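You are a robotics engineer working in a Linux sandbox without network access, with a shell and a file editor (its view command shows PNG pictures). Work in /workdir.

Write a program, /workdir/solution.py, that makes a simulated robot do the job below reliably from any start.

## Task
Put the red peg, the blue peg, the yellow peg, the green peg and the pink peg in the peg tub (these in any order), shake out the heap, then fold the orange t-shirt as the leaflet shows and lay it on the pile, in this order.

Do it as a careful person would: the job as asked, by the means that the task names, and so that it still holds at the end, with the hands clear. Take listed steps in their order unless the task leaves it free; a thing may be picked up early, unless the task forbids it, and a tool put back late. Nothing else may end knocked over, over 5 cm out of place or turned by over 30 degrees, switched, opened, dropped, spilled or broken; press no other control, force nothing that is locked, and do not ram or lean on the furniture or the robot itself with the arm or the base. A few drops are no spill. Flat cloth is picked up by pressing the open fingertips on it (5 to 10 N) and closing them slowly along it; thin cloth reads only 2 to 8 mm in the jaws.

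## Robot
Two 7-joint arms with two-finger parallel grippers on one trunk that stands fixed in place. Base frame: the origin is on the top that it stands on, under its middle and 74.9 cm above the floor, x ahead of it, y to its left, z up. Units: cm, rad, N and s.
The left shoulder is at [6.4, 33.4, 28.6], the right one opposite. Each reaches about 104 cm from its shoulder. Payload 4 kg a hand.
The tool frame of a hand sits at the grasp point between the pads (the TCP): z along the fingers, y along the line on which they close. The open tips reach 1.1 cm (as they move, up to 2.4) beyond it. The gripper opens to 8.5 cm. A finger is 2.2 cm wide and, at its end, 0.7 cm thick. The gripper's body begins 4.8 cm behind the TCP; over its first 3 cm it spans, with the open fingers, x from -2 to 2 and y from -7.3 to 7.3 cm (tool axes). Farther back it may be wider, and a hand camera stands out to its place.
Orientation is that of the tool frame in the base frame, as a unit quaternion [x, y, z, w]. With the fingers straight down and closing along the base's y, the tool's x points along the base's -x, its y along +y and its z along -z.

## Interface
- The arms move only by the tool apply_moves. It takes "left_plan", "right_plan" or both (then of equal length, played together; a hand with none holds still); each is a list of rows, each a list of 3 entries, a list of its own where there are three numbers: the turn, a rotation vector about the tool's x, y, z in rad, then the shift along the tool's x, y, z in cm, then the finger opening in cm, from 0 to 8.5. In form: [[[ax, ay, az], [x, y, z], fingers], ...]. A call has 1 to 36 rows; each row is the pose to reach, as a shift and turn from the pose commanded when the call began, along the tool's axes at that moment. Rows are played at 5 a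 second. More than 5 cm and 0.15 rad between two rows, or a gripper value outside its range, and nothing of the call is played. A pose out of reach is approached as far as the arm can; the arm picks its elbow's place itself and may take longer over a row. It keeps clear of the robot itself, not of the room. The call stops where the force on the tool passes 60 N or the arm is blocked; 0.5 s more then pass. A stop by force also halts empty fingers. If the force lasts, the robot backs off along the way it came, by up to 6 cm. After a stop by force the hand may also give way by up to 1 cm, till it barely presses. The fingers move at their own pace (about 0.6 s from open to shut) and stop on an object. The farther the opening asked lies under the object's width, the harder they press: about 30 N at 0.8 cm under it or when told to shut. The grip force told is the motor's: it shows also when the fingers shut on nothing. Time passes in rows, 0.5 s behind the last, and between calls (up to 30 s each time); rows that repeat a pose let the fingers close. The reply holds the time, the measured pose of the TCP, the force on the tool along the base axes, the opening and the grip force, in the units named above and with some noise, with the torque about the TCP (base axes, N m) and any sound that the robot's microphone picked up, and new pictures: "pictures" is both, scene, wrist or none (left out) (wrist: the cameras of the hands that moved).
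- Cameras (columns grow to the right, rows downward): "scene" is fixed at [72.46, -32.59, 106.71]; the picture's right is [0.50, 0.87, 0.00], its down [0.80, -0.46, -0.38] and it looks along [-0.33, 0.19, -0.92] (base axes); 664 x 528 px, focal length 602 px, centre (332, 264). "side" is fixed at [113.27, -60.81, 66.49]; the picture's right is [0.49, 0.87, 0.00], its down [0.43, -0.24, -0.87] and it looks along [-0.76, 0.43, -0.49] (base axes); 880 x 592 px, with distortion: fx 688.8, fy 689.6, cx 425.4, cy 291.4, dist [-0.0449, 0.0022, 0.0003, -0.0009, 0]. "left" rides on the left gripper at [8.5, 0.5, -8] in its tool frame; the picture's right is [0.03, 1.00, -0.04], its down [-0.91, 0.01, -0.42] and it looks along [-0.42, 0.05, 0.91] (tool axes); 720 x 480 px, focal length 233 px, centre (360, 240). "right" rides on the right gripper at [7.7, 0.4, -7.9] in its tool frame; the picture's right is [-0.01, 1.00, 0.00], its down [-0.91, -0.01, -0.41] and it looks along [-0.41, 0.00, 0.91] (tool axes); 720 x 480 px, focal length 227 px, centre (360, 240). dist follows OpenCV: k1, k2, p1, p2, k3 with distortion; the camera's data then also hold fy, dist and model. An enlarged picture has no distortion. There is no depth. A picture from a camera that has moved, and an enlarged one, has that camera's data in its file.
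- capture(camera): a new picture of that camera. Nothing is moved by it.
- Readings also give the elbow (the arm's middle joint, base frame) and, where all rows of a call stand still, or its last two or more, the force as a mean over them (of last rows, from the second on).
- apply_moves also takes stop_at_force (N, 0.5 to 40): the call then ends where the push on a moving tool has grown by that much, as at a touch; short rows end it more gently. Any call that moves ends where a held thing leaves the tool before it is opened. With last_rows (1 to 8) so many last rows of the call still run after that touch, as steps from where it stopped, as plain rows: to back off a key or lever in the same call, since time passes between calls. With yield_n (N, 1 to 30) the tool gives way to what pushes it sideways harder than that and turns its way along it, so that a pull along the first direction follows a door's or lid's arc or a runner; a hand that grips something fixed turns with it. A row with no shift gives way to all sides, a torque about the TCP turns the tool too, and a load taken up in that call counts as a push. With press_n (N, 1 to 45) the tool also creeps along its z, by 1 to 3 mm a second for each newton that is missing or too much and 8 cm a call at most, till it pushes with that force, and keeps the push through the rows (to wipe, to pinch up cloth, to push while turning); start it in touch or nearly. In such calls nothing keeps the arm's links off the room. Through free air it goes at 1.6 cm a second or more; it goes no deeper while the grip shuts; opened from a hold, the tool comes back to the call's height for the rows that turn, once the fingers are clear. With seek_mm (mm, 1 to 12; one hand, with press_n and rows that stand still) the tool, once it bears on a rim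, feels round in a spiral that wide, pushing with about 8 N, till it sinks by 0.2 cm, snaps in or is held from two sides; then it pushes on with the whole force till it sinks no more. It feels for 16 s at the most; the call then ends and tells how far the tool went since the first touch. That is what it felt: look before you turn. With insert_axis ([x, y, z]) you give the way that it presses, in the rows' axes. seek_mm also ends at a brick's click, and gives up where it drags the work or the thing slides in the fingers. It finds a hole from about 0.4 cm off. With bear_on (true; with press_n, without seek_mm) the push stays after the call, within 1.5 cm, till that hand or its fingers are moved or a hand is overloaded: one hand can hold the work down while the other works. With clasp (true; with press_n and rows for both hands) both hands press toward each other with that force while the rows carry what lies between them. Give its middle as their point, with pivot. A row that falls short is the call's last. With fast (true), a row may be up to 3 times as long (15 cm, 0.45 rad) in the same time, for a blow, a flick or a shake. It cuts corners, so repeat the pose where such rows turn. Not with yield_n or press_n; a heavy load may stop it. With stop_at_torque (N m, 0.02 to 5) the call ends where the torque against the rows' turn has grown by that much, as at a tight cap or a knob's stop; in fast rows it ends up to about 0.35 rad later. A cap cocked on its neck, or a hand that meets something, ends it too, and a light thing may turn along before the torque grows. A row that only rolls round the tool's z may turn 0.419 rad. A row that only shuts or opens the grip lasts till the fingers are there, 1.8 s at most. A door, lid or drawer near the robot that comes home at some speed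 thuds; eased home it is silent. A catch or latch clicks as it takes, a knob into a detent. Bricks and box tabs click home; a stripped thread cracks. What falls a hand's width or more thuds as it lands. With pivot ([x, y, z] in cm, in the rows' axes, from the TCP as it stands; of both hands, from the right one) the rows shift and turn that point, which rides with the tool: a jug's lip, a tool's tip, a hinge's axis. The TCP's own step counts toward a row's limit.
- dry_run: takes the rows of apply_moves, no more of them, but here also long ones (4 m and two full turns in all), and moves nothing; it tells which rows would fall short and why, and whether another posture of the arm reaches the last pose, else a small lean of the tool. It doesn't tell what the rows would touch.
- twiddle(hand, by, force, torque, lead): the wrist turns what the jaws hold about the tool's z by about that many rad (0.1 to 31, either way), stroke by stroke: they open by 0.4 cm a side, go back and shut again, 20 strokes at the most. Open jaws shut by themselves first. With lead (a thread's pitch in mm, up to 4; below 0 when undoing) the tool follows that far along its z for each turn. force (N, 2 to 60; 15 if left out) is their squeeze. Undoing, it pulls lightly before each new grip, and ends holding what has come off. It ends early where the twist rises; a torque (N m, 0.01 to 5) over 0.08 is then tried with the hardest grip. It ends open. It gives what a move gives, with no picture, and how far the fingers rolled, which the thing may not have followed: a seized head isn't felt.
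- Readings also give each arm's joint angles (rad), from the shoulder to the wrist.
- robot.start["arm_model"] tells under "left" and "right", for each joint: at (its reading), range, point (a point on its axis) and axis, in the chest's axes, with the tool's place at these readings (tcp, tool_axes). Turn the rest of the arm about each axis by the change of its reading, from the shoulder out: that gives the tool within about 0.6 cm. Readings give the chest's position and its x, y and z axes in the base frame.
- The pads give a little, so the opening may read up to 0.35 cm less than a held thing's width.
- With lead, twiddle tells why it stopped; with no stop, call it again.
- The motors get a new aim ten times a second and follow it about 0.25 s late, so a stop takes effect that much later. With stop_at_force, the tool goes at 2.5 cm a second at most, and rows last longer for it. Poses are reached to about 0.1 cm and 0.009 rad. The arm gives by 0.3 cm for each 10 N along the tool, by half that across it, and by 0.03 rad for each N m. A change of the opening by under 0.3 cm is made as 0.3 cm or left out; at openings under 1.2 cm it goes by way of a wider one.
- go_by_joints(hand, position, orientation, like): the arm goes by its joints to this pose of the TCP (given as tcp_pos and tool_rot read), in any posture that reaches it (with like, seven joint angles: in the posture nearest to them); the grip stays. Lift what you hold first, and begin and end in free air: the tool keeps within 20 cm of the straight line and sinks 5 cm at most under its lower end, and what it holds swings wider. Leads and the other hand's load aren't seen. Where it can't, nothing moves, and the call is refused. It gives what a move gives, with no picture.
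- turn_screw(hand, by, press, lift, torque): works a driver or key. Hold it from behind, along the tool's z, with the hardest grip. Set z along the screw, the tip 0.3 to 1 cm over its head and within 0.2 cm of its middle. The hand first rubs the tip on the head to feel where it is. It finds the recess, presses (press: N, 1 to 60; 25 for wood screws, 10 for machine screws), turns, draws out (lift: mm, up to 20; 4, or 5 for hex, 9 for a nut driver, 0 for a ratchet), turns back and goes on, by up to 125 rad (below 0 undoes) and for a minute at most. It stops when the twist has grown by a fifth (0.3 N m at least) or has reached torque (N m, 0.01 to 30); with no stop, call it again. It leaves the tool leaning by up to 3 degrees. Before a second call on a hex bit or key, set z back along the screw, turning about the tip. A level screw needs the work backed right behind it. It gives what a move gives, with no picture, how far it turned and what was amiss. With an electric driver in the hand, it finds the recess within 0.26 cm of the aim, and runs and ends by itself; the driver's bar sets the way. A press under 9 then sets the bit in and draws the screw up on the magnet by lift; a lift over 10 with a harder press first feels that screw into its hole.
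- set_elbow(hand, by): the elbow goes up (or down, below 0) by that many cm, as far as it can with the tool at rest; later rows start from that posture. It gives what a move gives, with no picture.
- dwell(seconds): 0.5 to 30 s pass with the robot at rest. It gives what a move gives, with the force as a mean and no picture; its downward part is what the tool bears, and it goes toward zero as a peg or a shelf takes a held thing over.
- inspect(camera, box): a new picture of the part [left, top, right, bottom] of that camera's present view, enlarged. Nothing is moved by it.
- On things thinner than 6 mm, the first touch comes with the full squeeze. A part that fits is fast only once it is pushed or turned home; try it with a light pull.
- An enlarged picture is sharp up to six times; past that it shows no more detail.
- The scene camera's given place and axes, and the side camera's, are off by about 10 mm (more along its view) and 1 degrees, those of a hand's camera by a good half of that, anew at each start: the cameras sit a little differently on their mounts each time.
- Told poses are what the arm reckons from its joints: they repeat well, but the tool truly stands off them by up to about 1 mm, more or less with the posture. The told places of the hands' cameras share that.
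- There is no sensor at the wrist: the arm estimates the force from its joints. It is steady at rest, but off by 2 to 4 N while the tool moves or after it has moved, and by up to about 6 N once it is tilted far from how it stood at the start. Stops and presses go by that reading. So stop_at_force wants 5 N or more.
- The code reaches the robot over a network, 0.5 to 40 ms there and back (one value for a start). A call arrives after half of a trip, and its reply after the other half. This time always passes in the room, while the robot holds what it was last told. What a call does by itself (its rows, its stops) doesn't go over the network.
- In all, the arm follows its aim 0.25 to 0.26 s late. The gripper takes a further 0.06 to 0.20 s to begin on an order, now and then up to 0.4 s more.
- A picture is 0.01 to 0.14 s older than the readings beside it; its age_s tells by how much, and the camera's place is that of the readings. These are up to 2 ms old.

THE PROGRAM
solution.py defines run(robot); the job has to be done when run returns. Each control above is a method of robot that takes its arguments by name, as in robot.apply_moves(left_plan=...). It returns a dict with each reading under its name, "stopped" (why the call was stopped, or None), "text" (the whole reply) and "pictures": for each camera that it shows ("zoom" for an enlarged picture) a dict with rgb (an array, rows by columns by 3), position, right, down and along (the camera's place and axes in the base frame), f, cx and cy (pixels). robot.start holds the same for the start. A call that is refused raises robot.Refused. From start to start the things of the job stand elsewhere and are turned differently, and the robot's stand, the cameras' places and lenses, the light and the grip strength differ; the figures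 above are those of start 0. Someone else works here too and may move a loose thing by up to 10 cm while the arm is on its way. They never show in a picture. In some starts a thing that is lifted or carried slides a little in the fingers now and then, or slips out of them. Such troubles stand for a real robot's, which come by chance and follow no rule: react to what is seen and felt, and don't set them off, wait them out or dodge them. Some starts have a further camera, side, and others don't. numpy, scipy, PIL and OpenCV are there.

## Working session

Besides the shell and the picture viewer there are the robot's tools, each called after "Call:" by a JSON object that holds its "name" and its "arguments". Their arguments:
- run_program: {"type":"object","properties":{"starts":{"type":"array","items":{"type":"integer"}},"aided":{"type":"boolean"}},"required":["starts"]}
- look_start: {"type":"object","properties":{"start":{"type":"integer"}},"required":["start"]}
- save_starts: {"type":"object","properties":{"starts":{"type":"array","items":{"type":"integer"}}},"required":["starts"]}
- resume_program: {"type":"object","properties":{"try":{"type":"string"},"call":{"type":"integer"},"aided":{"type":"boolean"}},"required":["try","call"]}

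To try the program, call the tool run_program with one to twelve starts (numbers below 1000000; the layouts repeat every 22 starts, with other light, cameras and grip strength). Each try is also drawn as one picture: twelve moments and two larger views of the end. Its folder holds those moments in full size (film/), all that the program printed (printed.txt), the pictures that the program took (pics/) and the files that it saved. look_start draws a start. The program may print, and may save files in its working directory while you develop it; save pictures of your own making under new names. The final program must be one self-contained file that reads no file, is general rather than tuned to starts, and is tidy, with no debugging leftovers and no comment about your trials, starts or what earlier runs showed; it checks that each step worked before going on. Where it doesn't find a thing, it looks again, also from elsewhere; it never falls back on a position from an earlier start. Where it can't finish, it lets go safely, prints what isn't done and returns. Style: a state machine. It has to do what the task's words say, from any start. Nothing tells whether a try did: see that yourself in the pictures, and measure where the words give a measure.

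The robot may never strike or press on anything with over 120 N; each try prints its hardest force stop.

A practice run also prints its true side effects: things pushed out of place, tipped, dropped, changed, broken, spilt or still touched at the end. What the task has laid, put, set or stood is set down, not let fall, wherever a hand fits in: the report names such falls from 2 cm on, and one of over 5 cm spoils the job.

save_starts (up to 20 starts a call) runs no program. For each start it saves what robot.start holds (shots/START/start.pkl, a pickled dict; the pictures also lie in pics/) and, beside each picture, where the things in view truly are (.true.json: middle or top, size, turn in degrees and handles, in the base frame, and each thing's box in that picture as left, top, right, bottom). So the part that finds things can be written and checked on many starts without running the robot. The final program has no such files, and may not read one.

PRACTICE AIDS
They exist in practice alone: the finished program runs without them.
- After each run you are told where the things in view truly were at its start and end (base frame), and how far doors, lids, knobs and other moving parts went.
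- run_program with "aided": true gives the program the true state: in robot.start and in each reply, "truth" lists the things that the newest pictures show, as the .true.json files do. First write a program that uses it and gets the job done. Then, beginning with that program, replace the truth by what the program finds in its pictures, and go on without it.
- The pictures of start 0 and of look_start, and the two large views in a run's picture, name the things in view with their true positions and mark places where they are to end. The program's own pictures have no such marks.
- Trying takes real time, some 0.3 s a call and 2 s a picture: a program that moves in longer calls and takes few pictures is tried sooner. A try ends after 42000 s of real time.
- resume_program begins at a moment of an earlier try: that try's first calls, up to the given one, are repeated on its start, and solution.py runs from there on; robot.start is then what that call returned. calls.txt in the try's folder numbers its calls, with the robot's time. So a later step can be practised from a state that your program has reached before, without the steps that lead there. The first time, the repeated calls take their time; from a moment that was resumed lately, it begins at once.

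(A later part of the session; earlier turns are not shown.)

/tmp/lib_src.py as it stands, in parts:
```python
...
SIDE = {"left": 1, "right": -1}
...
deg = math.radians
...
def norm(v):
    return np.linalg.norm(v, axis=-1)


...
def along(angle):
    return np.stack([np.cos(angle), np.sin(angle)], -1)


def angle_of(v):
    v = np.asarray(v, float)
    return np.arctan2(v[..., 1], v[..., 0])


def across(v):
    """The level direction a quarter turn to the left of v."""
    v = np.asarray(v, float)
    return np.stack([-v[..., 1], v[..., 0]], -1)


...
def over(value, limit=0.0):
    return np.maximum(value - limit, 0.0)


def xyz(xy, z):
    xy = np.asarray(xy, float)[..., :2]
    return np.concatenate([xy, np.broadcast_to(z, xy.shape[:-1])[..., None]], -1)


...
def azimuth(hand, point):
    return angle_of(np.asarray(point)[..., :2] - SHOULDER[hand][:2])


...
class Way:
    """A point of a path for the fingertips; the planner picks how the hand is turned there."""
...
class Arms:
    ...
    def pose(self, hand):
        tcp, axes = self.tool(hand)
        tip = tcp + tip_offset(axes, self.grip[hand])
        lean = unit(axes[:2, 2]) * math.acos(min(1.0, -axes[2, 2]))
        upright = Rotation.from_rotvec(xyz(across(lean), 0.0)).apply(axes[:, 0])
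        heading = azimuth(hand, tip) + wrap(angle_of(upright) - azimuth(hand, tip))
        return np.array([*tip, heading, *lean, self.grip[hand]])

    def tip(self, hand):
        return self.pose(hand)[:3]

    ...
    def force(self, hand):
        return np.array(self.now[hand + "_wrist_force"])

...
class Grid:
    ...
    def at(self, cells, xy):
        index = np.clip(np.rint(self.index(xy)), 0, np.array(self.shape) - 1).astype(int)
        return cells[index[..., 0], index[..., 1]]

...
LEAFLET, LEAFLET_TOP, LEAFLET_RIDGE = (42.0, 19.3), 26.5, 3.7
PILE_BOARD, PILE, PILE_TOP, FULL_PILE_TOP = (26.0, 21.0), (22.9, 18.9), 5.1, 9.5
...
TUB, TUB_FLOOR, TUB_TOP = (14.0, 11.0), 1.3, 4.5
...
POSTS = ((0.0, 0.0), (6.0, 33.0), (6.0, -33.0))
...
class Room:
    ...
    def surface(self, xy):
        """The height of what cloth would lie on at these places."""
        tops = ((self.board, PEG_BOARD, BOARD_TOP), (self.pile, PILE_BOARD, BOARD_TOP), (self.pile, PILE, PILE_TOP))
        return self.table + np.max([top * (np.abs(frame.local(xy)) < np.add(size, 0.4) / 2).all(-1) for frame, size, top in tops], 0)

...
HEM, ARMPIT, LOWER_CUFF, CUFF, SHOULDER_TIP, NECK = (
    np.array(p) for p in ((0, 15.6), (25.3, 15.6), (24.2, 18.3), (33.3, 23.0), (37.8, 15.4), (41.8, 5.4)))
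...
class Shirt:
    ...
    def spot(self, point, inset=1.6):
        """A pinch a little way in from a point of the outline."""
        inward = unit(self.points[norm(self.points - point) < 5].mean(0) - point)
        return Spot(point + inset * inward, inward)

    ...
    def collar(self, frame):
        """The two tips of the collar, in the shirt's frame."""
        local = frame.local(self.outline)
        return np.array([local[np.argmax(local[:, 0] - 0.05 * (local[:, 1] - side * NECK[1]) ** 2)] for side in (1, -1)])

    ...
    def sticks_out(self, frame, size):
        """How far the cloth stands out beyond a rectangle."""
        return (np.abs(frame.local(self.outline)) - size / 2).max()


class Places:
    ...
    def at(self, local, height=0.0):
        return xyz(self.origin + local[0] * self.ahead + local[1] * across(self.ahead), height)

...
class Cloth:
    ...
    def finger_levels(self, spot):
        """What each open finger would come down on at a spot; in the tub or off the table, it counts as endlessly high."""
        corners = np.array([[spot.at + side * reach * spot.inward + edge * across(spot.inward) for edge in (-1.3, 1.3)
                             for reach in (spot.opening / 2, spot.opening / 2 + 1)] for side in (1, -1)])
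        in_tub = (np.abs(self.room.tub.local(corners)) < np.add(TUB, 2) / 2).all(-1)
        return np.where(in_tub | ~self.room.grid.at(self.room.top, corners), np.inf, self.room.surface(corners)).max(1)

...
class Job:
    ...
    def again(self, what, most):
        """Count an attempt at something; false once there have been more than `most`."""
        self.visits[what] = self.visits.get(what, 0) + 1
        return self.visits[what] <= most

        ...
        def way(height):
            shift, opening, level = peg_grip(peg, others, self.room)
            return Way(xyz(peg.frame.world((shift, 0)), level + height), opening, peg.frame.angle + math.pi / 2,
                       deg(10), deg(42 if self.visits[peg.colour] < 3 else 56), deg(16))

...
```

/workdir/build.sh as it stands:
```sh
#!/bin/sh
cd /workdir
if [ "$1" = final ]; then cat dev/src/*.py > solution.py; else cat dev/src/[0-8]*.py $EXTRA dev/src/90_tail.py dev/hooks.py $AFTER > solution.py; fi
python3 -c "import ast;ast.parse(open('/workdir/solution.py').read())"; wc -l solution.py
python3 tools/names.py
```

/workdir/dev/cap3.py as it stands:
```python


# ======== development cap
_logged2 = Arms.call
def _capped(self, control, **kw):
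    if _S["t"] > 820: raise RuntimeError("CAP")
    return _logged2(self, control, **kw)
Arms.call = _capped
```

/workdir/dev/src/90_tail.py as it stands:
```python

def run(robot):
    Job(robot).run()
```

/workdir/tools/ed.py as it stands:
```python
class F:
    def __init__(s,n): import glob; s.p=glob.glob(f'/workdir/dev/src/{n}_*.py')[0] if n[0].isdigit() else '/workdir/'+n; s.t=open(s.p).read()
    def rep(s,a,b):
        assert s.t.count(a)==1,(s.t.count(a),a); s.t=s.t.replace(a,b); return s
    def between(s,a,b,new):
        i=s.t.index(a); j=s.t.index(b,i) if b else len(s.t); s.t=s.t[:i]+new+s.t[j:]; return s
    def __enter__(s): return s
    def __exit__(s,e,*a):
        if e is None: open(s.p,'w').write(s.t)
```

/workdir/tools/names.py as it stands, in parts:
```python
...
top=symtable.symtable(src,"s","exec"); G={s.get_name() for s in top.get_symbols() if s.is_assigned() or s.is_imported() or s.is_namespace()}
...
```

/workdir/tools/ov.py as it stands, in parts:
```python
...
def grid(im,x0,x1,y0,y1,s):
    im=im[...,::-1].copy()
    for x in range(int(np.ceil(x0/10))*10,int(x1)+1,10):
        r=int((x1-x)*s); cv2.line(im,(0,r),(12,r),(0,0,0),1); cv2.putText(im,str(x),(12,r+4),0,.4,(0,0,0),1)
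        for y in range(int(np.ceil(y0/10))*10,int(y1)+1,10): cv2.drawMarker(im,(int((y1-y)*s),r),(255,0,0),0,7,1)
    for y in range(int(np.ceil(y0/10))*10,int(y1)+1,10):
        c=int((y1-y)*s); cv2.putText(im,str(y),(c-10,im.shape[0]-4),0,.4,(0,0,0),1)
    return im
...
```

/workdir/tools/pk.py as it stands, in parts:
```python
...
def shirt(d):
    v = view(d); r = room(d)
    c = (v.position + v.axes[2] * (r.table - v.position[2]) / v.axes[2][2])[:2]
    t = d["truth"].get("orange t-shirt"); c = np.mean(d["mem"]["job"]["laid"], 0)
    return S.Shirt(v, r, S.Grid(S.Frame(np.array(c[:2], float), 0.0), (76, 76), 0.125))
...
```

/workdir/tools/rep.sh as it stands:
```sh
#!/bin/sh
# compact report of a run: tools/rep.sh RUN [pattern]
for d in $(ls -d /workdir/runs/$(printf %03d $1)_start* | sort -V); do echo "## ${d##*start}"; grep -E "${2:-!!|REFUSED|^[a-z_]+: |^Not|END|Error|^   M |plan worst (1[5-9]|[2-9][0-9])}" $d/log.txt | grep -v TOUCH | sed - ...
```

```bash
cd /workdir && python3 - <<'EOF'
import sys; sys.path.insert(0,'tools')
from ed import F
with F('10') as f:
    f.rep("""    lean: np.ndarray = None     # if given, the lean that would be best
""","""    scoop: np.ndarray = 0.0     # the lean from which `cant` counts
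    lean: np.ndarray = None     # if given, the lean that would be best
""")
    f.rep("side[:, None] * across(along(heading))\n","side[:, None] * across(along(heading)) + way.scoop\n")
    f.rep("""            if abs(self.now[hand + "_joint angles"][0] + SIDE[hand] * azimuth(hand, self.tip(hand))) > 1.7:
""","""            wound = abs(self.now[hand + "_joint angles"][0] + SIDE[hand] * azimuth(hand, self.tip(hand))) > 1.7
            if wound and self.tip(hand)[2] > self.room.table + 8:
""")
with F('30') as f:
    f.rep("""    thickness: float = 0.0      # how high the pressed cloth holds the fingers
""","""    thickness: float = 0.0      # how high the pressed cloth holds the fingers
    scoop: float = 0.0          # how far the hand leans for the outer finger to get under a thick edge
""")
    f.rep('''    def covers(''','''    def sleeves(self, frame):
        """How far the shorter sleeve stands out from the body."""
        local = frame.local(self.outline)
        left = local[local[:, 0] > LOWER_CUFF[0], 1]
        return min(left.max(initial=0.0), -left.min(initial=0.0)) - ARMPIT[1]

    def covers(''')
with F('40') as f:
    f.between("    def finger_levels","    def level_spot",'''    def finger_levels(self, spot):
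        """What each open finger would come down on at a spot; where it has no room, that counts as endlessly high."""
        room = self.room
        corners = np.array([[spot.at + side * reach * spot.inward + edge * across(spot.inward) for edge in (-1.3, 1.3)
                             for reach in (spot.opening / 2, spot.opening / 2 + 1)] for side in (1, -1)])
        free = room.grid.at(room.top, corners) & (norm(corners[..., None, :] - POSTS).min(-1) > 6.0)
        for frame, size in ((room.tub, TUB), (room.leaflet, LEAFLET)):
            free &= (np.abs(frame.local(corners)) > np.add(size, 2) / 2).any(-1)
        return np.where(free, room.surface(corners), np.inf).max(1)

''')
    f.rep("""        return Way(xyz(spot.at, level + spot.thickness + height), spot.opening, float(angle_of(spot.inward)), spot.slack)
""","""        return Way(xyz(spot.at, level + spot.thickness + height), spot.opening, float(angle_of(spot.inward)), spot.slack,
                   scoop=spot.scoop * spot.inward)
""")
    f.rep("""                shut[hand] = [pose + [*slide, -0.3, 0, 0, 0, -pose[6]]]
""","""                shut[hand] = [pose + [*slide, -0.3 - 0.25 * over(pose[4:6] @ along(pose[3])), 0, 0, 0, -pose[6]]]
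""")
    f.rep("[*(0.7 * spots[hand].inward), -0.12, 0, 0, 0, 0.5]","[*(0.7 * spots[hand].inward), -0.25 * (arms.force(hand)[2] < 12), 0, 0, 0, 0.5]")
with F('60') as f:
    f.rep("slack = 0.2 * self.visits.get(\"lay\", 0)","slack = 0.25 * over(self.visits.get(\"lay\", 0), 4)\n        sleeves_lie = shirt.sleeves(frame) > 2.0 - slack")
    f.rep("hem_off < 2.4 + slack and hem > 15, collar_off < 2.4 + slack","hem_off < 2.7 + slack and hem > 15, collar_off < 2.4 + slack")
    f.rep("if hem_lies and top_lies and body","if hem_lies and top_lies and sleeves_lie and body")
    f.rep("self.again(state.__name__, 2):","self.again(state.__name__, 1 if hem_lies and top_lies and not sleeves_lie else 2):")
with F('70') as f:
    f.rep("9.15, 1.0), (hem, 8.4, 3.2)","9.25, 1.0), (hem, 8.55, 3.2)")
    f.rep("5.5, deg(15), 0.15, 0.45) for hand","5.5, deg(15), 0.1, deg(12), 0.62) for hand")
    f.rep("""        neat = shirt.face_up and max(*np.abs(size - PILE), off_edges) < 2.4 and shirt.sticks_out(frame, size) < 1.5
        if neat:
""","""        square = max(*np.abs(size - PILE), off_edges) < 2.4 and shirt.sticks_out(frame, size) < 1.5
        if square and shirt.face_up and off_middle < 2.2:
""")
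    f.rep("""        self.measures = dict(length=size[0], width=size[1], dv=""","""        off_middle = np.abs(np.abs(shirt.collar(frame)[:, 1]) - 5.0).max()
        self.measures = dict(collar=off_middle, length=size[0], width=size[1], dv=""")
    f.rep("with its edges on the pile's and its print on top.","with its edges on the pile's and its collar on top, in the middle.")
EOF
grep -h "M c.* judge" runs/034_start{65,51,58,50}/log.txt | grep -E "area=13" | cut -c1-130; cd tools; timeout 300 python3 dry.py 0 21 | tail; cd ..; AFTER="dev/cap3.py" ./build.sh
```

```text
   M c230 judge hem=25.4 top=40.1 hem_off=0.651 collar_off=2.81 body=1 yoke=1 area=1347 sun=0 fold=0.746 move=4.51 at [34.0, -8.0]
   M c175 judge hem=25.8 top=42.8 hem_off=1.86 collar_off=1.5 body=1 yoke=0.995 area=1313 sun=0 fold=7.45 move=14.8 at [50.0, 2.0]
   M c165 judge hem=27.6 top=41.7 hem_off=0.795 collar_off=1.24 body=1 yoke=0.963 area=1343 sun=0 fold=15.1 move=15.9 at [19.0, 16
   M c170 judge hem=22.4 top=42.8 hem_off=3.81 collar_off=1.31 body=0.997 yoke=1 area=1305 sun=0 fold=5.19 move=10.7 at [24.0, 6.0
0 board [0. 0.] 0 side  1 bench 8.7 [48. 10.] 290 hem 1 shou 3 side 1 hem 5 pile 2 [77.  4.] 38 pile 4 pile 2 sim 148 cpu 18
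0 board [0. 0.] 0 side -1 bench 11.3 [76. -4.] 210 hem 4 shou 1 side 4 hem 3 pile 2 [74. -2.] 83 pile 3 pile 2 sim 140 cpu 20
21 board [0. 0.] 0 side  1 bench 1.5 [32. -8.] 0 hem 1 shou 1 side 1 hem 1 pile 0 [52. 25.] 184 pile 2 pile 1 sim 133 cpu 24
21 board [0. 0.] 0 side -1 bench 7.9 [56. 16.] 260 hem 1 shou 2 side 0 hem 8 pile 1 [52. 24.] 183 pile 2 pile 0 sim 139 cpu 23
/workdir/view/a.png (320, 620, 3)
2296 solution.py
undefined spot pt 652
```

```bash
cd /workdir && cp -r dev/src bak/src33 && ls bak dev dev/src tools && cat build.sh && wc -l solution.py && cat dev/cap3.py
```

```text
bak:
sol_tmp.py
src27
src28
src29
src30
src31
src32
src33

dev:
aid1.py
base0.py
cap.py
cap2.py
cap3.py
e1.py
e10.py
e11.py
e12.py
e13.py
e14.py
e15.py
e16.py
e17.py
e18.py
e2.py
e3.py
e4.py
e5.py
e6.py
e7.py
e8.py
e8b.py
e9.py
hang.py
hooks.py
rooms
src
style.py
upto_pegs.py

dev/src:
00_head.py
10_arms.py
20_view.py
22_eyes.py
25_room.py
30_shirt.py
35_layout.py
40_cloth.py
50_job.py
60_spread.py
70_fold.py
90_tail.py

tools:
boardcheck.py
cam.py
carry.py
cl.sh
colours.py
dbg.py
dry.py
ed.py
fake.py
gain.py
gaps.py
last.py
lays.py
lb.py
leaf.py
lg.py
mkrooms.py
montage.py
moved.py
mr.py
names.py
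outl.py
ov.py
pegcheck.py
percheck.py
pick.py
pilecheck.py
piles.py
pinches.py
pk.py
raw.py
rep.sh
seq.py
skew.py
skew2.py
st.sh
state.py
styles.py
surv.py
survp.py
tmp.py
tr.py
truth.py
#!/bin/sh
cd /workdir
if [ "$1" = final ]; then cat dev/src/*.py > solution.py; else cat dev/src/[0-8]*.py $EXTRA dev/src/90_tail.py dev/hooks.py $AFTER > solution.py; fi
python3 -c "import ast;ast.parse(open('/workdir/solution.py').read())"; wc -l solution.py
python3 tools/names.py
2296 solution.py


# ======== development cap
_logged2 = Arms.call
def _capped(self, control, **kw):
    if _S["t"] > 820: raise RuntimeError("CAP")
    return _logged2(self, control, **kw)
Arms.call = _capped
```

Call:
{"name": "run_program", "arguments": {"starts": [61,66,67,68,69,70,71,72,80,85,86,87], "aided": true}}

```text
start 61: the program ran to its end; ended at 64 s after 33 calls; force stops 0; side effects: none; picture: runs/035_start61/film.png
truly, at the start (base frame, cm): red peg middle [17.6, -30.3, 0.5], turned 8.0 degrees; peg tub inside top [19.4, -16.7, 1.2], turned 86.0 degrees; blue peg middle [30.5, -17.4, 1.4], turned 174.0 degrees; yellow peg middle [31.5, -12.1, 1.4], turned 177.0 degrees; green peg middle [46.7, -25.5, 0.7], turned -118.0 degrees; pink peg middle [43.1, -14.0, 1.4], turned -83.0 degrees; orange t-shirt middle [14.9, 16.5, 3.1], its own corners (two of the hem, then the upper outer ends) [[22.7, 18.0, 0.1], [15.6, 16.2, 0.1], [8.7, 25.6, 0.0], [21.4, 9.6, 0.0]], the middle of its top edge [6.3, 17.6, 0.4], 21% lying open
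truly, at the end (base frame, cm): red peg middle [17.6, -30.3, 0.5], turned 8.0 degrees; peg tub inside top [19.4, -16.7, 1.2], turned 86.0 degrees; blue peg middle [30.5, -17.4, 1.4], turned 174.0 degrees; yellow peg middle [31.5, -12.1, 1.4], turned 177.0 degrees; green peg middle [46.7, -25.5, 0.7], turned -118.0 degrees; pink peg middle [43.1, -14.0, 1.4], turned -83.0 degrees; orange t-shirt middle [14.9, 16.5, 3.1], its own corners (two of the hem, then the upper outer ends) [[22.7, 18.0, 0.1], [15.6, 16.2, 0.1], [8.7, 25.6, 0.0], [21.4, 9.6, 0.0]], the middle of its top edge [6.3, 17.6, 0.4], 21% lying open; folded cream t-shirt middle [37.5, 45.5, 3.9], turned 101.0 degrees; folded blue t-shirt middle [37.3, 45.7, 1.8], turned 99.0 degrees; pile board middle [37.5, 46.0, 0.4], turned 100.0 degrees

start 66: the program ran to its end; ended at 475 s after 253 calls; force stops 0; side effects: none; picture: runs/035_start66/film.png
truly, at the start (base frame, cm): red peg middle [23.7, -23.7, 0.6], turned 100.0 degrees; peg tub inside top [27.8, -11.7, 0.4], turned 6.0 degrees; blue peg middle [15.6, -24.2, -0.3], turned -77.0 degrees; yellow peg middle [34.5, -22.8, 0.6], turned 97.0 degrees; green peg middle [16.5, -35.7, -0.3], turned 150.0 degrees; pink peg middle [33.1, -36.8, 0.6], turned 125.0 degrees; orange t-shirt middle [62.1, -2.2, 2.3], its own corners (two of the hem, then the upper outer ends) [[66.6, -8.8, -0.7], [62.1, -3.0, -0.7], [68.0, 7.1, -0.8], [58.3, -10.8, -0.8]], the middle of its top edge [59.8, 6.2, -0.4], 21% lying open; peg tub middle [27.8, -11.7, 1.8], turned 6.0 degrees; folding leaflet middle [51.6, 24.7, 12.4], turned 7.0 degrees; peg board middle [28.9, -21.6, -0.4], turned 6.0 degrees
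truly, at the end (base frame, cm): red peg middle [31.3, -11.1, 1.0], turned 91.0 degrees; peg tub inside top [27.8, -11.7, 0.4], turned 6.0 degrees; blue peg middle [27.8, -11.9, 1.0], turned -83.0 degrees; yellow peg middle [24.3, -11.8, 1.0], turned 96.0 degrees; green peg middle [25.7, -12.1, 1.2], turned -87.0 degrees; pink peg middle [29.5, -11.4, 1.0], turned 97.0 degrees; orange t-shirt middle [96.2, -12.5, 5.6], its own corners (two of the hem, then the upper outer ends) [[88.3, -8.0, 4.7], [97.6, -0.6, 5.2], [99.8, -8.8, 5.9], [88.0, -13.3, 6.2]], the middle of its top edge [91.8, -2.2, 4.4], 28% lying open; folding leaflet middle [51.6, 24.7, 12.4], turned 7.0 degrees

start 67: the program ran to its end; ended at 684 s after 339 calls; force stops 0; side effects: none; picture: runs/035_start67/film.png
truly, at the start (base frame, cm): red peg middle [28.8, -25.5, 0.5], turned -38.0 degrees; peg tub inside top [17.0, -11.9, 1.2], turned 92.0 degrees; blue peg middle [28.2, -11.6, 1.4], turned 180.0 degrees; yellow peg middle [28.6, -6.1, 1.4], turned -177.0 degrees; green peg middle [41.6, -24.9, 0.5], turned -125.0 degrees; pink peg middle [41.7, -8.0, 1.4], turned -109.0 degrees; orange t-shirt middle [5.4, 15.9, 3.1], its own corners (two of the hem, then the upper outer ends) [[13.3, 16.8, 0.0], [6.1, 15.6, 0.0], [0.0, 25.5, 0.0], [11.3, 8.5, 0.0]], the middle of its top edge [-3.0, 17.7, 0.4], 20% lying open; peg board middle [27.0, -11.6, 0.4], turned 92.0 degrees; peg tub middle [17.0, -11.9, 2.6], turned 92.0 degrees
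truly, at the end (base frame, cm): red peg middle [17.4, -10.7, 1.8], turned 3.0 degrees; peg tub inside top [17.2, -11.2, 1.2], turned 90.0 degrees; blue peg middle [17.3, -14.8, 1.8], turned 179.0 degrees; yellow peg middle [17.2, -7.2, 1.8], turned -178.0 degrees; green peg middle [17.3, -8.7, 2.0], turned -176.0 degrees; pink peg middle [17.3, -12.1, 2.0], turned -179.0 degrees; orange t-shirt middle [28.6, 51.2, 6.4], its own corners (two of the hem, then the upper outer ends) [[22.6, 46.0, 5.2], [19.2, 56.5, 5.3], [22.1, 58.3, 7.0], [25.0, 42.7, 6.8]], the middle of its top edge [17.3, 49.0, 5.1], 28% lying open; folded cream t-shirt middle [26.8, 50.3, 3.9], turned 100.0 degrees; folded blue t-shirt middle [26.5, 50.8, 1.8], turned 98.0 degrees; pile board middle [26.8, 50.8, 0.4], turned 99.0 degrees

start 68: the program ran to its end; ended at 499 s after 265 calls; force stops 0; side effects: none; picture: runs/035_start68/film.png
truly, at the start (base frame, cm): red peg middle [21.2, -16.1, 1.2], turned 96.0 degrees; peg tub inside top [26.3, -4.5, 1.0], turned 2.0 degrees; blue peg middle [26.6, -15.7, 1.2], turned 90.0 degrees; yellow peg middle [12.3, -22.4, 0.3], turned -63.0 degrees; green peg middle [23.3, -25.8, 1.2], turned 86.0 degrees; pink peg middle [29.2, -30.4, 1.2], turned -139.0 degrees; orange t-shirt middle [53.8, 4.0, 2.9], its own corners (two of the hem, then the upper outer ends) [[56.1, -3.6, -0.2], [53.6, 3.3, -0.2], [62.3, 11.1, -0.2], [47.6, -3.1, -0.2]], the middle of its top edge [54.1, 12.7, 0.2], 21% lying open; folding leaflet middle [42.2, 27.5, 13.0], turned 6.0 degrees; peg tub middle [26.3, -4.5, 2.4], turned 2.0 degrees; folded cream t-shirt middle [85.3, -12.8, 3.7], turned -24.0 degrees; peg board middle [26.5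, -14.5, 0.2], turned 2.0 degrees; folded blue t-shirt middle [85.5, -13.5, 1.6], turned -27.0 degrees
truly, at the end (base frame, cm): red peg middle [22.6, -4.7, 1.6], turned 92.0 degrees; peg tub inside top [26.3, -4.5, 1.0], turned 2.0 degrees; blue peg middle [29.7, -4.3, 1.6], turned 91.0 degrees; yellow peg middle [28.0, -4.6, 1.6], turned -88.0 degrees; green peg middle [26.2, -4.5, 1.6], turned 91.0 degrees; pink peg middle [24.0, -4.6, 1.8], turned -90.0 degrees; orange t-shirt middle [84.1, -15.5, 6.0], its own corners (two of the hem, then the upper outer ends) [[82.6, -5.1, 5.7], [92.8, -10.9, 5.5], [93.4, -14.4, 6.8], [88.2, -11.3, 5.5]], the middle of its top edge [88.2, -5.0, 4.9], 29% lying open; folding leaflet middle [42.2, 27.5, 13.0], turned 6.0 degrees

start 69: the program ran to its end; ended at 822 s after 432 calls; force stops 0; side effects: wa tee is still touched; picture: runs/035_start69/film.png
truly, at the start (base frame, cm): red peg middle [23.1, -24.8, 0.9], turned 99.0 degrees; peg tub inside top [27.5, -12.9, 0.7], turned 5.0 degrees; blue peg middle [15.6, -30.9, 0.0], turned 156.0 degrees; yellow peg middle [33.9, -24.2, 0.9], turned 96.0 degrees; green peg middle [25.7, -34.3, 0.9], turned 89.0 degrees; pink peg middle [18.1, -38.7, 0.2], turned 62.0 degrees; orange t-shirt middle [59.0, -1.0, 2.6], its own corners (two of the hem, then the upper outer ends) [[59.5, -9.0, -0.4], [58.6, -1.7, -0.4], [68.8, 4.0, -0.5], [51.3, -6.6, -0.5]], the middle of its top edge [61.2, 7.4, -0.1], 21% lying open; peg tub middle [27.5, -12.9, 2.1], turned 5.0 degrees; peg board middle [28.4, -22.8, -0.1], turned 5.0 degrees; folding leaflet middle [59.0, 23.2, 12.7], turned 0.0 degrees
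truly, at the end (base frame, cm): red peg middle [30.0, -12.9, 1.3], turned 93.0 degrees; peg tub inside top [26.5, -13.1, 0.7], turned 3.0 degrees; blue peg middle [26.6, -13.5, 1.3], turned 98.0 degrees; yellow peg middle [23.0, -13.7, 1.3], turned 96.0 degrees; green peg middle [28.2, -12.7, 1.3], turned 95.0 degrees; pink peg middle [24.7, -13.4, 1.5], turned 94.0 degrees; orange t-shirt middle [56.1, -15.8, 0.1], its own corners (two of the hem, then the upper outer ends) [[68.7, 7.6, 0.6], [81.4, -19.2, 0.9], [52.2, -26.3, 0.6], [35.8, -3.1, 0.7]], the middle of its top edge [40.9, -28.0, -0.4], 80% lying open; folded cream t-shirt middle [93.6, -12.2, 3.4], turned 25.0 degrees; pile board middle [94.1, -12.1, -0.1], turned 23.0 degrees; folded blue t-shirt middle [94.2, -11.9, 1.3], turned 22.0 degrees; folding leaflet middle [59.0, 23.2, 12.7], turned 0.0 degrees

start 70: the program ran to its end; ended at 550 s after 286 calls; force stops 0; side effects: none; picture: runs/035_start70/film.png
truly, at the start (base frame, cm): red peg middle [17.7, -20.1, 1.2], turned 91.0 degrees; peg tub inside top [23.7, -8.9, 1.0], turned -3.0 degrees; blue peg middle [23.1, -20.1, 1.2], turned 85.0 degrees; yellow peg middle [28.5, -21.0, 1.2], turned 88.0 degrees; green peg middle [10.7, -18.5, 0.3], turned 103.0 degrees; pink peg middle [27.5, -34.4, 1.2], turned -128.0 degrees; orange t-shirt middle [63.2, -1.9, 2.9], its own corners (two of the hem, then the upper outer ends) [[63.6, -9.9, -0.2], [62.9, -2.6, -0.2], [73.1, 2.9, -0.2], [55.5, -7.4, -0.2]], the middle of its top edge [65.6, 6.4, 0.2], 21% lying open; folding leaflet middle [65.9, 23.3, 12.9], turned 3.0 degrees; peg tub middle [23.7, -8.9, 2.4], turned -3.0 degrees
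truly, at the end (base frame, cm): red peg middle [18.8, -9.0, 1.6], turned 90.0 degrees; peg tub inside top [22.6, -9.2, 1.0], turned -5.0 degrees; blue peg middle [26.1, -9.6, 1.6], turned 85.0 degrees; yellow peg middle [22.6, -9.1, 1.6], turned 88.0 degrees; green peg middle [24.4, -9.0, 1.6], turned 86.0 degrees; pink peg middle [20.3, -8.9, 1.8], turned -93.0 degrees; orange t-shirt middle [91.9, -26.1, 6.0], its own corners (two of the hem, then the upper outer ends) [[91.2, -17.4, 6.3], [98.7, -19.8, 6.4], [101.9, -26.2, 4.8], [86.8, -20.5, 6.8]], the middle of its top edge [97.0, -15.6, 4.9], 29% lying open; folding leaflet middle [65.9, 23.3, 12.9], turned 3.0 degrees

start 71: the program ran to its end; ended at 824 s after 423 calls; force stops 0; side effects: wa pile board was pushed out of place; wa tee is still touched; picture: runs/035_start71/film.png
truly, at the start (base frame, cm): red peg middle [22.6, -22.3, 1.4], turned 101.0 degrees; peg tub inside top [26.7, -10.3, 1.2], turned 7.0 degrees; blue peg middle [15.4, -22.2, 0.5], turned 114.0 degrees; yellow peg middle [33.4, -21.4, 1.4], turned 98.0 degrees; green peg middle [20.4, -36.3, 1.2], turned -26.0 degrees; pink peg middle [32.4, -30.8, 1.4], turned 104.0 degrees; orange t-shirt middle [56.9, 0.5, 3.0], its own corners (two of the hem, then the upper outer ends) [[58.6, -7.3, 0.0], [56.6, -0.3, 0.0], [65.8, 6.9, 0.0], [50.1, -6.2, 0.0]], the middle of its top edge [57.7, 9.1, 0.4], 21% lying open; folding leaflet middle [61.1, 25.6, 13.1], turned 1.0 degrees; peg tub middle [26.7, -10.3, 2.6], turned 7.0 degrees
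truly, at the end (base frame, cm): red peg middle [30.4, -9.9, 1.8], turned 100.0 degrees; peg tub inside top [26.7, -10.3, 1.2], turned 7.0 degrees; blue peg middle [26.7, -10.7, 1.8], turned 97.0 degrees; yellow peg middle [23.3, -10.8, 1.8], turned 98.0 degrees; green peg middle [28.2, -11.0, 1.9], turned -84.0 degrees; pink peg middle [24.7, -10.5, 1.9], turned 95.0 degrees; orange t-shirt middle [72.1, -6.9, 6.6], its own corners (two of the hem, then the upper outer ends) [[65.0, -4.6, 5.3], [73.2, 0.4, 6.1], [75.2, -1.4, 6.9], [67.8, -4.1, 5.5]], the middle of its top edge [67.6, 4.9, 5.0], 27% lying open; folded cream t-shirt middle [71.5, -5.7, 3.9], turned 26.0 degrees; folded blue t-shirt middle [72.1, -5.5, 1.8], turned 23.0 degrees; pile board middle [72.0, -5.7, 0.3], turned 24.0 degrees; peg board middle [27.8, -20.2, 0.3], turned 7.0 degrees; folding leaflet middle [61.1, 25.6, 13.1], turned 1.0 degrees; peg tub middle [26.7, -10.3, 2.6], turned 7.0 degrees

start 72: the program ran to its end; ended at 816 s after 410 calls; force stops 0; side effects: none; picture: runs/035_start72/film.png
truly, at the start (base frame, cm): red peg middle [18.6, -22.6, 1.5], turned 96.0 degrees; peg tub inside top [23.5, -10.9, 1.3], turned 2.0 degrees; blue peg middle [29.8, -37.3, 1.4], turned 75.0 degrees; yellow peg middle [29.4, -22.5, 1.5], turned 93.0 degrees; green peg middle [14.8, -38.2, 1.2], turned -119.0 degrees; pink peg middle [11.4, -14.6, 0.6], turned 75.0 degrees; orange t-shirt middle [59.3, -3.8, 3.1], its own corners (two of the hem, then the upper outer ends) [[63.1, -10.8, 0.1], [59.3, -4.5, 0.1], [66.2, 4.9, 0.1], [54.7, -12.0, 0.1]], the middle of its top edge [57.9, 4.8, 0.5], 21% lying open; folding leaflet middle [65.6, 23.1, 13.2], turned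 6.0 degrees; peg tub middle [23.5, -10.9, 2.7], turned 2.0 degrees; folded cream t-shirt middle [84.6, -21.7, 4.0], turned -19.0 degrees; peg board middle [24.0, -20.9, 0.4], turned 2.0 degrees; folded blue t-shirt middle [85.0, -22.2, 1.9], turned -22.0 degrees
truly, at the end (base frame, cm): red peg middle [19.5, -11.1, 1.9], turned 99.0 degrees; peg tub inside top [23.2, -10.9, 1.3], turned 3.0 degrees; blue peg middle [24.9, -10.5, 1.9], turned 93.0 degrees; yellow peg middle [23.3, -10.9, 1.9], turned 98.0 degrees; green peg middle [21.4, -11.5, 2.3], turned -87.0 degrees; pink peg middle [27.0, -10.6, 1.9], turned 90.0 degrees; orange t-shirt middle [83.1, -24.6, 6.3], its own corners (two of the hem, then the upper outer ends) [[77.9, -15.1, 5.5], [88.6, -18.4, 5.4], [92.3, -22.1, 6.8], [75.5, -15.8, 6.2]], the middle of its top edge [87.4, -12.8, 5.2], 30% lying open; folding leaflet middle [65.6, 23.1, 13.2], turned 6.0 degrees

start 80: the program ran to its end; ended at 823 s after 414 calls; force stops 0; side effects: wa pile board was pushed out of place; wa peg board was pushed out of place; picture: runs/035_start80/film.png
truly, at the start (base frame, cm): red peg middle [28.3, -26.7, 1.0], turned -177.0 degrees; peg tub inside top [16.9, -21.2, 0.8], turned 89.0 degrees; blue peg middle [28.1, -21.3, 1.0], turned 177.0 degrees; yellow peg middle [28.7, -15.9, 1.0], turned -180.0 degrees; green peg middle [40.9, -32.4, 0.6], turned -117.0 degrees; pink peg middle [24.2, -35.0, 0.1], turned -87.0 degrees; orange t-shirt middle [10.0, 15.5, 2.7], its own corners (two of the hem, then the upper outer ends) [[17.8, 16.6, -0.4], [10.7, 15.2, -0.4], [4.3, 25.0, -0.4], [16.0, 8.3, -0.4]], the middle of its top edge [1.4, 17.1, 0.0], 21% lying open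; peg board middle [26.9, -21.3, 0.0], turned 89.0 degrees
truly, at the end (base frame, cm): red peg middle [23.0, -37.3, 1.4], turned 173.0 degrees; peg tub inside top [23.0, -41.7, 0.8], turned 89.0 degrees; blue peg middle [22.8, -45.3, 1.4], turned 180.0 degrees; yellow peg middle [23.0, -41.5, 1.4], turned 177.0 degrees; green peg middle [22.7, -43.3, 1.4], turned 179.0 degrees; pink peg middle [23.1, -39.8, 1.4], turned -1.0 degrees; orange t-shirt middle [27.4, 3.6, 1.1], its own corners (two of the hem, then the upper outer ends) [[32.6, 11.1, 2.3], [28.2, 7.9, 2.3], [21.1, 10.2, 1.2], [35.9, 4.4, 0.9]], the middle of its top edge [29.8, 15.1, -0.3], 26% lying open; folding leaflet middle [-16.9, 12.5, 12.8], turned 91.0 degrees; peg tub middle [23.0, -41.7, 2.2], turned 89.0 degrees; peg board middle [33.0, -42.4, 0.0], turned 89.0 degrees

start 85: the program ran to its end; ended at 570 s after 310 calls; force stops 0; side effects: none; picture: runs/035_start85/film.png
truly, at the start (base frame, cm): red peg middle [27.7, -31.4, -0.1], turned 29.0 degrees; peg tub inside top [19.2, -18.0, 0.6], turned 89.0 degrees; blue peg middle [30.4, -18.3, 0.8], turned 177.0 degrees; yellow peg middle [31.1, -12.9, 0.8], turned 180.0 degrees; green peg middle [43.2, -26.7, 0.8], turned -85.0 degrees; pink peg middle [40.3, -15.1, 0.8], turned -174.0 degrees; orange t-shirt middle [13.1, 16.2, 2.5], its own corners (two of the hem, then the upper outer ends) [[20.7, 18.4, -0.5], [13.9, 16.0, -0.5], [6.1, 24.7, -0.6], [20.2, 9.9, -0.6]], the middle of its top edge [4.5, 16.5, -0.2], 20% lying open; peg board middle [29.2, -18.2, -0.2], turned 89.0 degrees
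truly, at the end (base frame, cm): red peg middle [19.5, -13.4, 1.2], turned -8.0 degrees; peg tub inside top [19.0, -17.5, 0.6], turned 87.0 degrees; blue peg middle [19.0, -20.9, 1.2], turned -179.0 degrees; yellow peg middle [19.1, -15.6, 1.2], turned 172.0 degrees; green peg middle [18.7, -19.2, 1.2], turned 176.0 degrees; pink peg middle [18.7, -17.4, 1.2], turned 174.0 degrees; orange t-shirt middle [32.8, 46.2, 5.8], its own corners (two of the hem, then the upper outer ends) [[26.4, 40.5, 5.1], [24.1, 48.4, 4.8], [28.5, 49.5, 5.7], [31.4, 39.2, 5.6]], the middle of its top edge [21.2, 43.0, 4.6], 29% lying open; folded cream t-shirt middle [31.3, 46.4, 3.3], turned 105.0 degrees; folded blue t-shirt middle [31.1, 46.7, 1.2], turned 102.0 degrees; pile board middle [31.3, 46.9, -0.2], turned 103.0 degrees

start 86: the program ran to its end; ended at 628 s after 294 calls; force stops 0; side effects: none; picture: runs/035_start86/film.png
truly, at the start (base frame, cm): red peg middle [23.6, -16.3, 0.7], turned 177.0 degrees; peg tub inside top [12.8, -9.6, 0.5], turned 83.0 degrees; blue peg middle [24.0, -10.9, 0.7], turned 171.0 degrees; yellow peg middle [25.2, -5.6, 0.7], turned 174.0 degrees; green peg middle [35.2, -25.9, -0.2], turned -60.0 degrees; pink peg middle [36.7, -9.6, 0.7], turned 91.0 degrees; orange t-shirt middle [30.9, 19.6, 2.1], its own corners (two of the hem, then the upper outer ends) [[38.4, 20.2, 0.0], [34.6, 20.8, -0.6], [28.4, 30.7, -0.7], [37.5, 17.4, -0.7]], the middle of its top edge [24.6, 22.5, -0.7], 19% lying open; peg board middle [22.8, -10.7, -0.3], turned 83.0 degrees; peg tub middle [12.8, -9.6, 1.9], turned 83.0 degrees
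truly, at the end (base frame, cm): red peg middle [12.6, -13.3, 1.1], turned 172.0 degrees; peg tub inside top [13.1, -9.8, 0.5], turned 83.0 degrees; blue peg middle [13.6, -6.1, 1.1], turned 173.0 degrees; yellow peg middle [13.2, -9.5, 1.1], turned 170.0 degrees; green peg middle [12.6, -11.4, 1.5], turned 172.0 degrees; pink peg middle [13.8, -8.0, 1.1], turned -10.0 degrees; orange t-shirt middle [30.4, 54.2, 5.7], its own corners (two of the hem, then the upper outer ends) [[22.6, 48.6, 4.8], [21.1, 55.1, 6.0], [23.2, 61.0, 5.4], [30.4, 50.9, 6.8]], the middle of its top edge [19.6, 53.3, 4.4], 25% lying open; folded cream t-shirt middle [28.5, 53.2, 3.2], turned 99.0 degrees; folded blue t-shirt middle [28.3, 53.4, 1.1], turned 96.0 degrees; pile board middle [28.5, 53.7, -0.3], turned 98.0 degrees

start 87: the program ran to its end; ended at 821 s after 451 calls; force stops 0; side effects: none; picture: runs/035_start87/film.png
truly, at the start (base frame, cm): red peg middle [53.8, -44.2, 1.1], turned 178.0 degrees; peg tub inside top [42.9, -37.6, 0.9], turned 84.0 degrees; blue peg middle [54.1, -38.8, 1.1], turned 172.0 degrees; yellow peg middle [51.4, -52.3, 0.2], turned 130.0 degrees; green peg middle [69.0, -36.5, 1.1], turned 72.0 degrees; pink peg middle [64.8, -53.6, 0.2], turned 45.0 degrees; orange t-shirt middle [37.7, -8.3, 2.8], its own corners (two of the hem, then the upper outer ends) [[45.6, -8.1, -0.2], [38.4, -8.7, -0.2], [33.1, 1.7, -0.3], [42.9, -16.2, -0.3]], the middle of its top edge [29.4, -5.8, 0.2], 21% lying open; peg tub middle [42.9, -37.6, 2.3], turned 84.0 degrees; peg board middle [52.9, -38.7, 0.1], turned 84.0 degrees; folding leaflet middle [16.3, 0.2, 12.9], turned 83.0 degrees
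truly, at the end (base frame, cm): red peg middle [42.4, -41.1, 1.5], turned 173.0 degrees; peg tub inside top [42.9, -37.6, 0.9], turned 84.0 degrees; blue peg middle [43.5, -34.1, 1.5], turned 175.0 degrees; yellow peg middle [42.8, -37.5, 1.5], turned 173.0 degrees; green peg middle [43.4, -35.9, 1.5], turned -5.0 degrees; pink peg middle [43.1, -39.4, 1.5], turned -5.0 degrees; orange t-shirt middle [59.8, 29.9, 6.1], its own corners (two of the hem, then the upper outer ends) [[52.0, 23.1, 5.1], [53.7, 32.0, 6.3], [56.3, 34.9, 5.6], [59.0, 26.1, 6.4]], the middle of its top edge [48.6, 28.4, 4.9], 28% lying open; folded cream t-shirt middle [57.9, 30.3, 3.7], turned 94.0 degrees; folded blue t-shirt middle [57.8, 30.5, 1.5], turned 91.0 degrees; pile board middle [58.0, 30.8, 0.1], turned 92.0 degrees; folding leaflet middle [16.3, 0.2, 12.9], turned 83.0 degrees
```

```bash
cd /workdir && W=190 tools/rep.sh 035 '!!|REFUSED|^[a-z_]+: |^Not|END|Error|^   M c[0-9]+ (check)' | grep -v TOUCH
```

```text
## 0
M c190 check_packet length=22.4 width=17.3 out=0.489 fill=0.942 at [61.0, -20.0] 290 open 0.25
fetch_pile: a move fell short
M c201 check_packet length=22.3 width=17.3 out=0.481 fill=0.943 at [61.0, -20.0] 290 open 0.25
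M c223 check_pile length=21.9 width=18.8 dv=-0.839 du=-0.692 turn=-2.26 edges=1.69 out=1.28 fill=0.925 at [61.0, -20.0] 291 open 0.27
END t=446.3 real=2335 cpu=34
## 2
M c266 check_packet length=23.1 width=20.1 out=0.533 fill=0.929 at [48.0, -22.0] 266 open 0.3
M c289 check_pile length=24.5 width=19.2 dv=-0.241 du=1.6 turn=0.805 edges=1.91 out=0.464 fill=0.949 at [48.0, -22.0] 266 open 0.31
return_pile: a move fell short
END t=551.2 real=3268 cpu=39
## 3
M c278 check_packet length=21 width=17.5 out=0.449 fill=0.948 at [48.0, -20.0] 211 open 0.24
M c301 check_pile length=22.2 width=19.8 dv=-0.793 du=-1.95 turn=-6.03 edges=3.53 out=1.06 fill=0.933 at [48.0, -20.0] 210 open 0.29
c305 apply_m32 L[78.7,-4.3,0.3] h94 l[24,-3] o0.0 F[-4,7,13] sw7 R[86.1,-22.9,-0.4] h90 l[12,7] o0.0 F[1,-8,1] sw1 !! right hand out of reach: row 26 (row 26: joint 4 at its end; short by 1.
if _S["t"] > 600: raise RuntimeError("CAP")
RuntimeError: CAP
END t=602.4 real=3409 cpu=38
## 4
M c176 check_packet length=22.8 width=18.5 out=0.513 fill=0.917 at [56.0, -29.0] 284 open 0.27
M c200 check_pile length=23.3 width=19.8 dv=-0.246 du=1.18 turn=6.2 edges=2.86 out=2.05 fill=0.938 at [56.0, -29.0] 284 open 0.32
Not done: fold the t-shirt; lay it neatly on the pile
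END t=407.9 real=2182 cpu=26
## 5
c237 apply_m15 L[42.6,7.8,5.9] h-172 l[19,1] o3.78 F[-0,-0,-0] sw5 R[54.9,9.4,5] h7 l[-0,-0] o3.78 F[1,1,1] sw8 !! left hand out of reach: row 15 (row 15: the arm would meet the other arm; s
M c246 check_packet length=21.7 width=17.9 out=0.5 fill=0.95 at [53.0, -23.0] 278 open 0.25
M c269 check_pile length=22.6 width=18.5 dv=-0.352 du=-0.53 turn=-4.13 edges=1.58 out=0.806 fill=0.943 at [53.0, -23.0] 279 open 0.27
END t=504.6 real=2842 cpu=34
## 6
M c178 check_packet length=22.4 width=19.3 out=0.845 fill=0.946 at [50.0, -25.0] 263 open 0.28
M c202 check_pile length=24.1 width=20.9 dv=0.103 du=1.46 turn=7.13 edges=3.86 out=1.63 fill=0.936 at [50.0, -24.0] 264 open 0.35
Not done: fold the t-shirt; lay it neatly on the pile
END t=396.9 real=2209 cpu=25
## 7
c147 apply_m15 L[48.8,-2.4,10.2] h-11 l[16,-6] o3.65 F[-1,-0,-0] sw15 R[75.2,-8,7.1] h-11 l[19,-2] o3.6 F[0,-2,-1] sw9 !! left hand out of reach: row 14 (row 14: the arm would meet the other
M c224 check_packet length=22.8 width=18.5 out=0.382 fill=0.939 at [56.0, -8.0] 94 open 0.26
M c246 check_pile length=24.3 width=19.5 dv=-1.15 du=-1.52 turn=-4.82 edges=2.83 out=1.38 fill=0.927 at [56.0, -8.0] 94 open 0.32
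Not done: fold the t-shirt; lay it neatly on the pile
END t=521.4 real=2983 cpu=33
## 8
M c225 check_packet length=22.3 width=18 out=0.695 fill=0.932 at [59.0, -17.0] 286 open 0.26
M c249 check_pile length=23.6 width=19.9 dv=0.0719 du=-0.246 turn=-2 edges=1.14 out=0.967 fill=0.909 at [59.0, -17.0] 286 open 0.3
END t=473.7 real=2798 cpu=32
## 9
fold_hem: the cloth left the fingers
M c179 check_packet length=22.5 width=18 out=0.615 fill=0.928 at [55.0, -19.0] 285 open 0.26
M c202 check_pile length=24.2 width=18.5 dv=-0.186 du=-0.897 turn=-3.96 edges=1.98 out=0.964 fill=0.921 at [55.0, -19.0] 285 open 0.3
END t=383.7 real=2169 cpu=27
## 10
M c207 check_packet length=22.1 width=16.8 out=0.458 fill=0.958 at [53.0, 1.0] 90 open 0.25
M c234 check_pile length=1.62 width=11 dv=-11.1 du=0.533 turn=-52.3 edges=26.4 out=7.09 fill=5.68 at [53.0, 1.0] 90 open 0.23
Not done: fold the t-shirt; lay it neatly on the pile
END t=495.5 real=2737 cpu=33
## 11
c202 apply_m19 L[41.3,8.5,17.3] h-122 l[28,-2] o3.75 F[-1,-3,-3] sw1 R[53.6,11.3,10.9] h15 l[-0,-0] o3.73 F[-1,-0,2] sw4 !! left hand out of reach: row 13 (row 13: the arm would meet the oth
fold_hem: a move fell short
M c218 check_packet length=22 width=17.4 out=0.605 fill=0.955 at [55.0, -21.0] 283 open 0.25
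lay_on_pile: a move fell short
M c244 check_pile length=20.4 width=16.4 dv=-3.39 du=2.7 turn=-15.2 edges=7.16 out=2.5 fill=0.92 at [55.0, -21.0] 284 open 0.24
return_pile: the pile is not to be seen
return_pile: the pile is not to be seen
return_pile: the pile is not to be seen
return_pile: the pile is not to be seen
return_pile: the pile is not to be seen
return_pile: the pile is not to be seen
if _S["t"] > 600: raise RuntimeError("CAP")
RuntimeError: CAP
END t=601.9 real=2855 cpu=38
## 13
if _S["t"] > 600: raise RuntimeError("CAP")
RuntimeError: CAP
END t=600.5 real=3833 cpu=34
```

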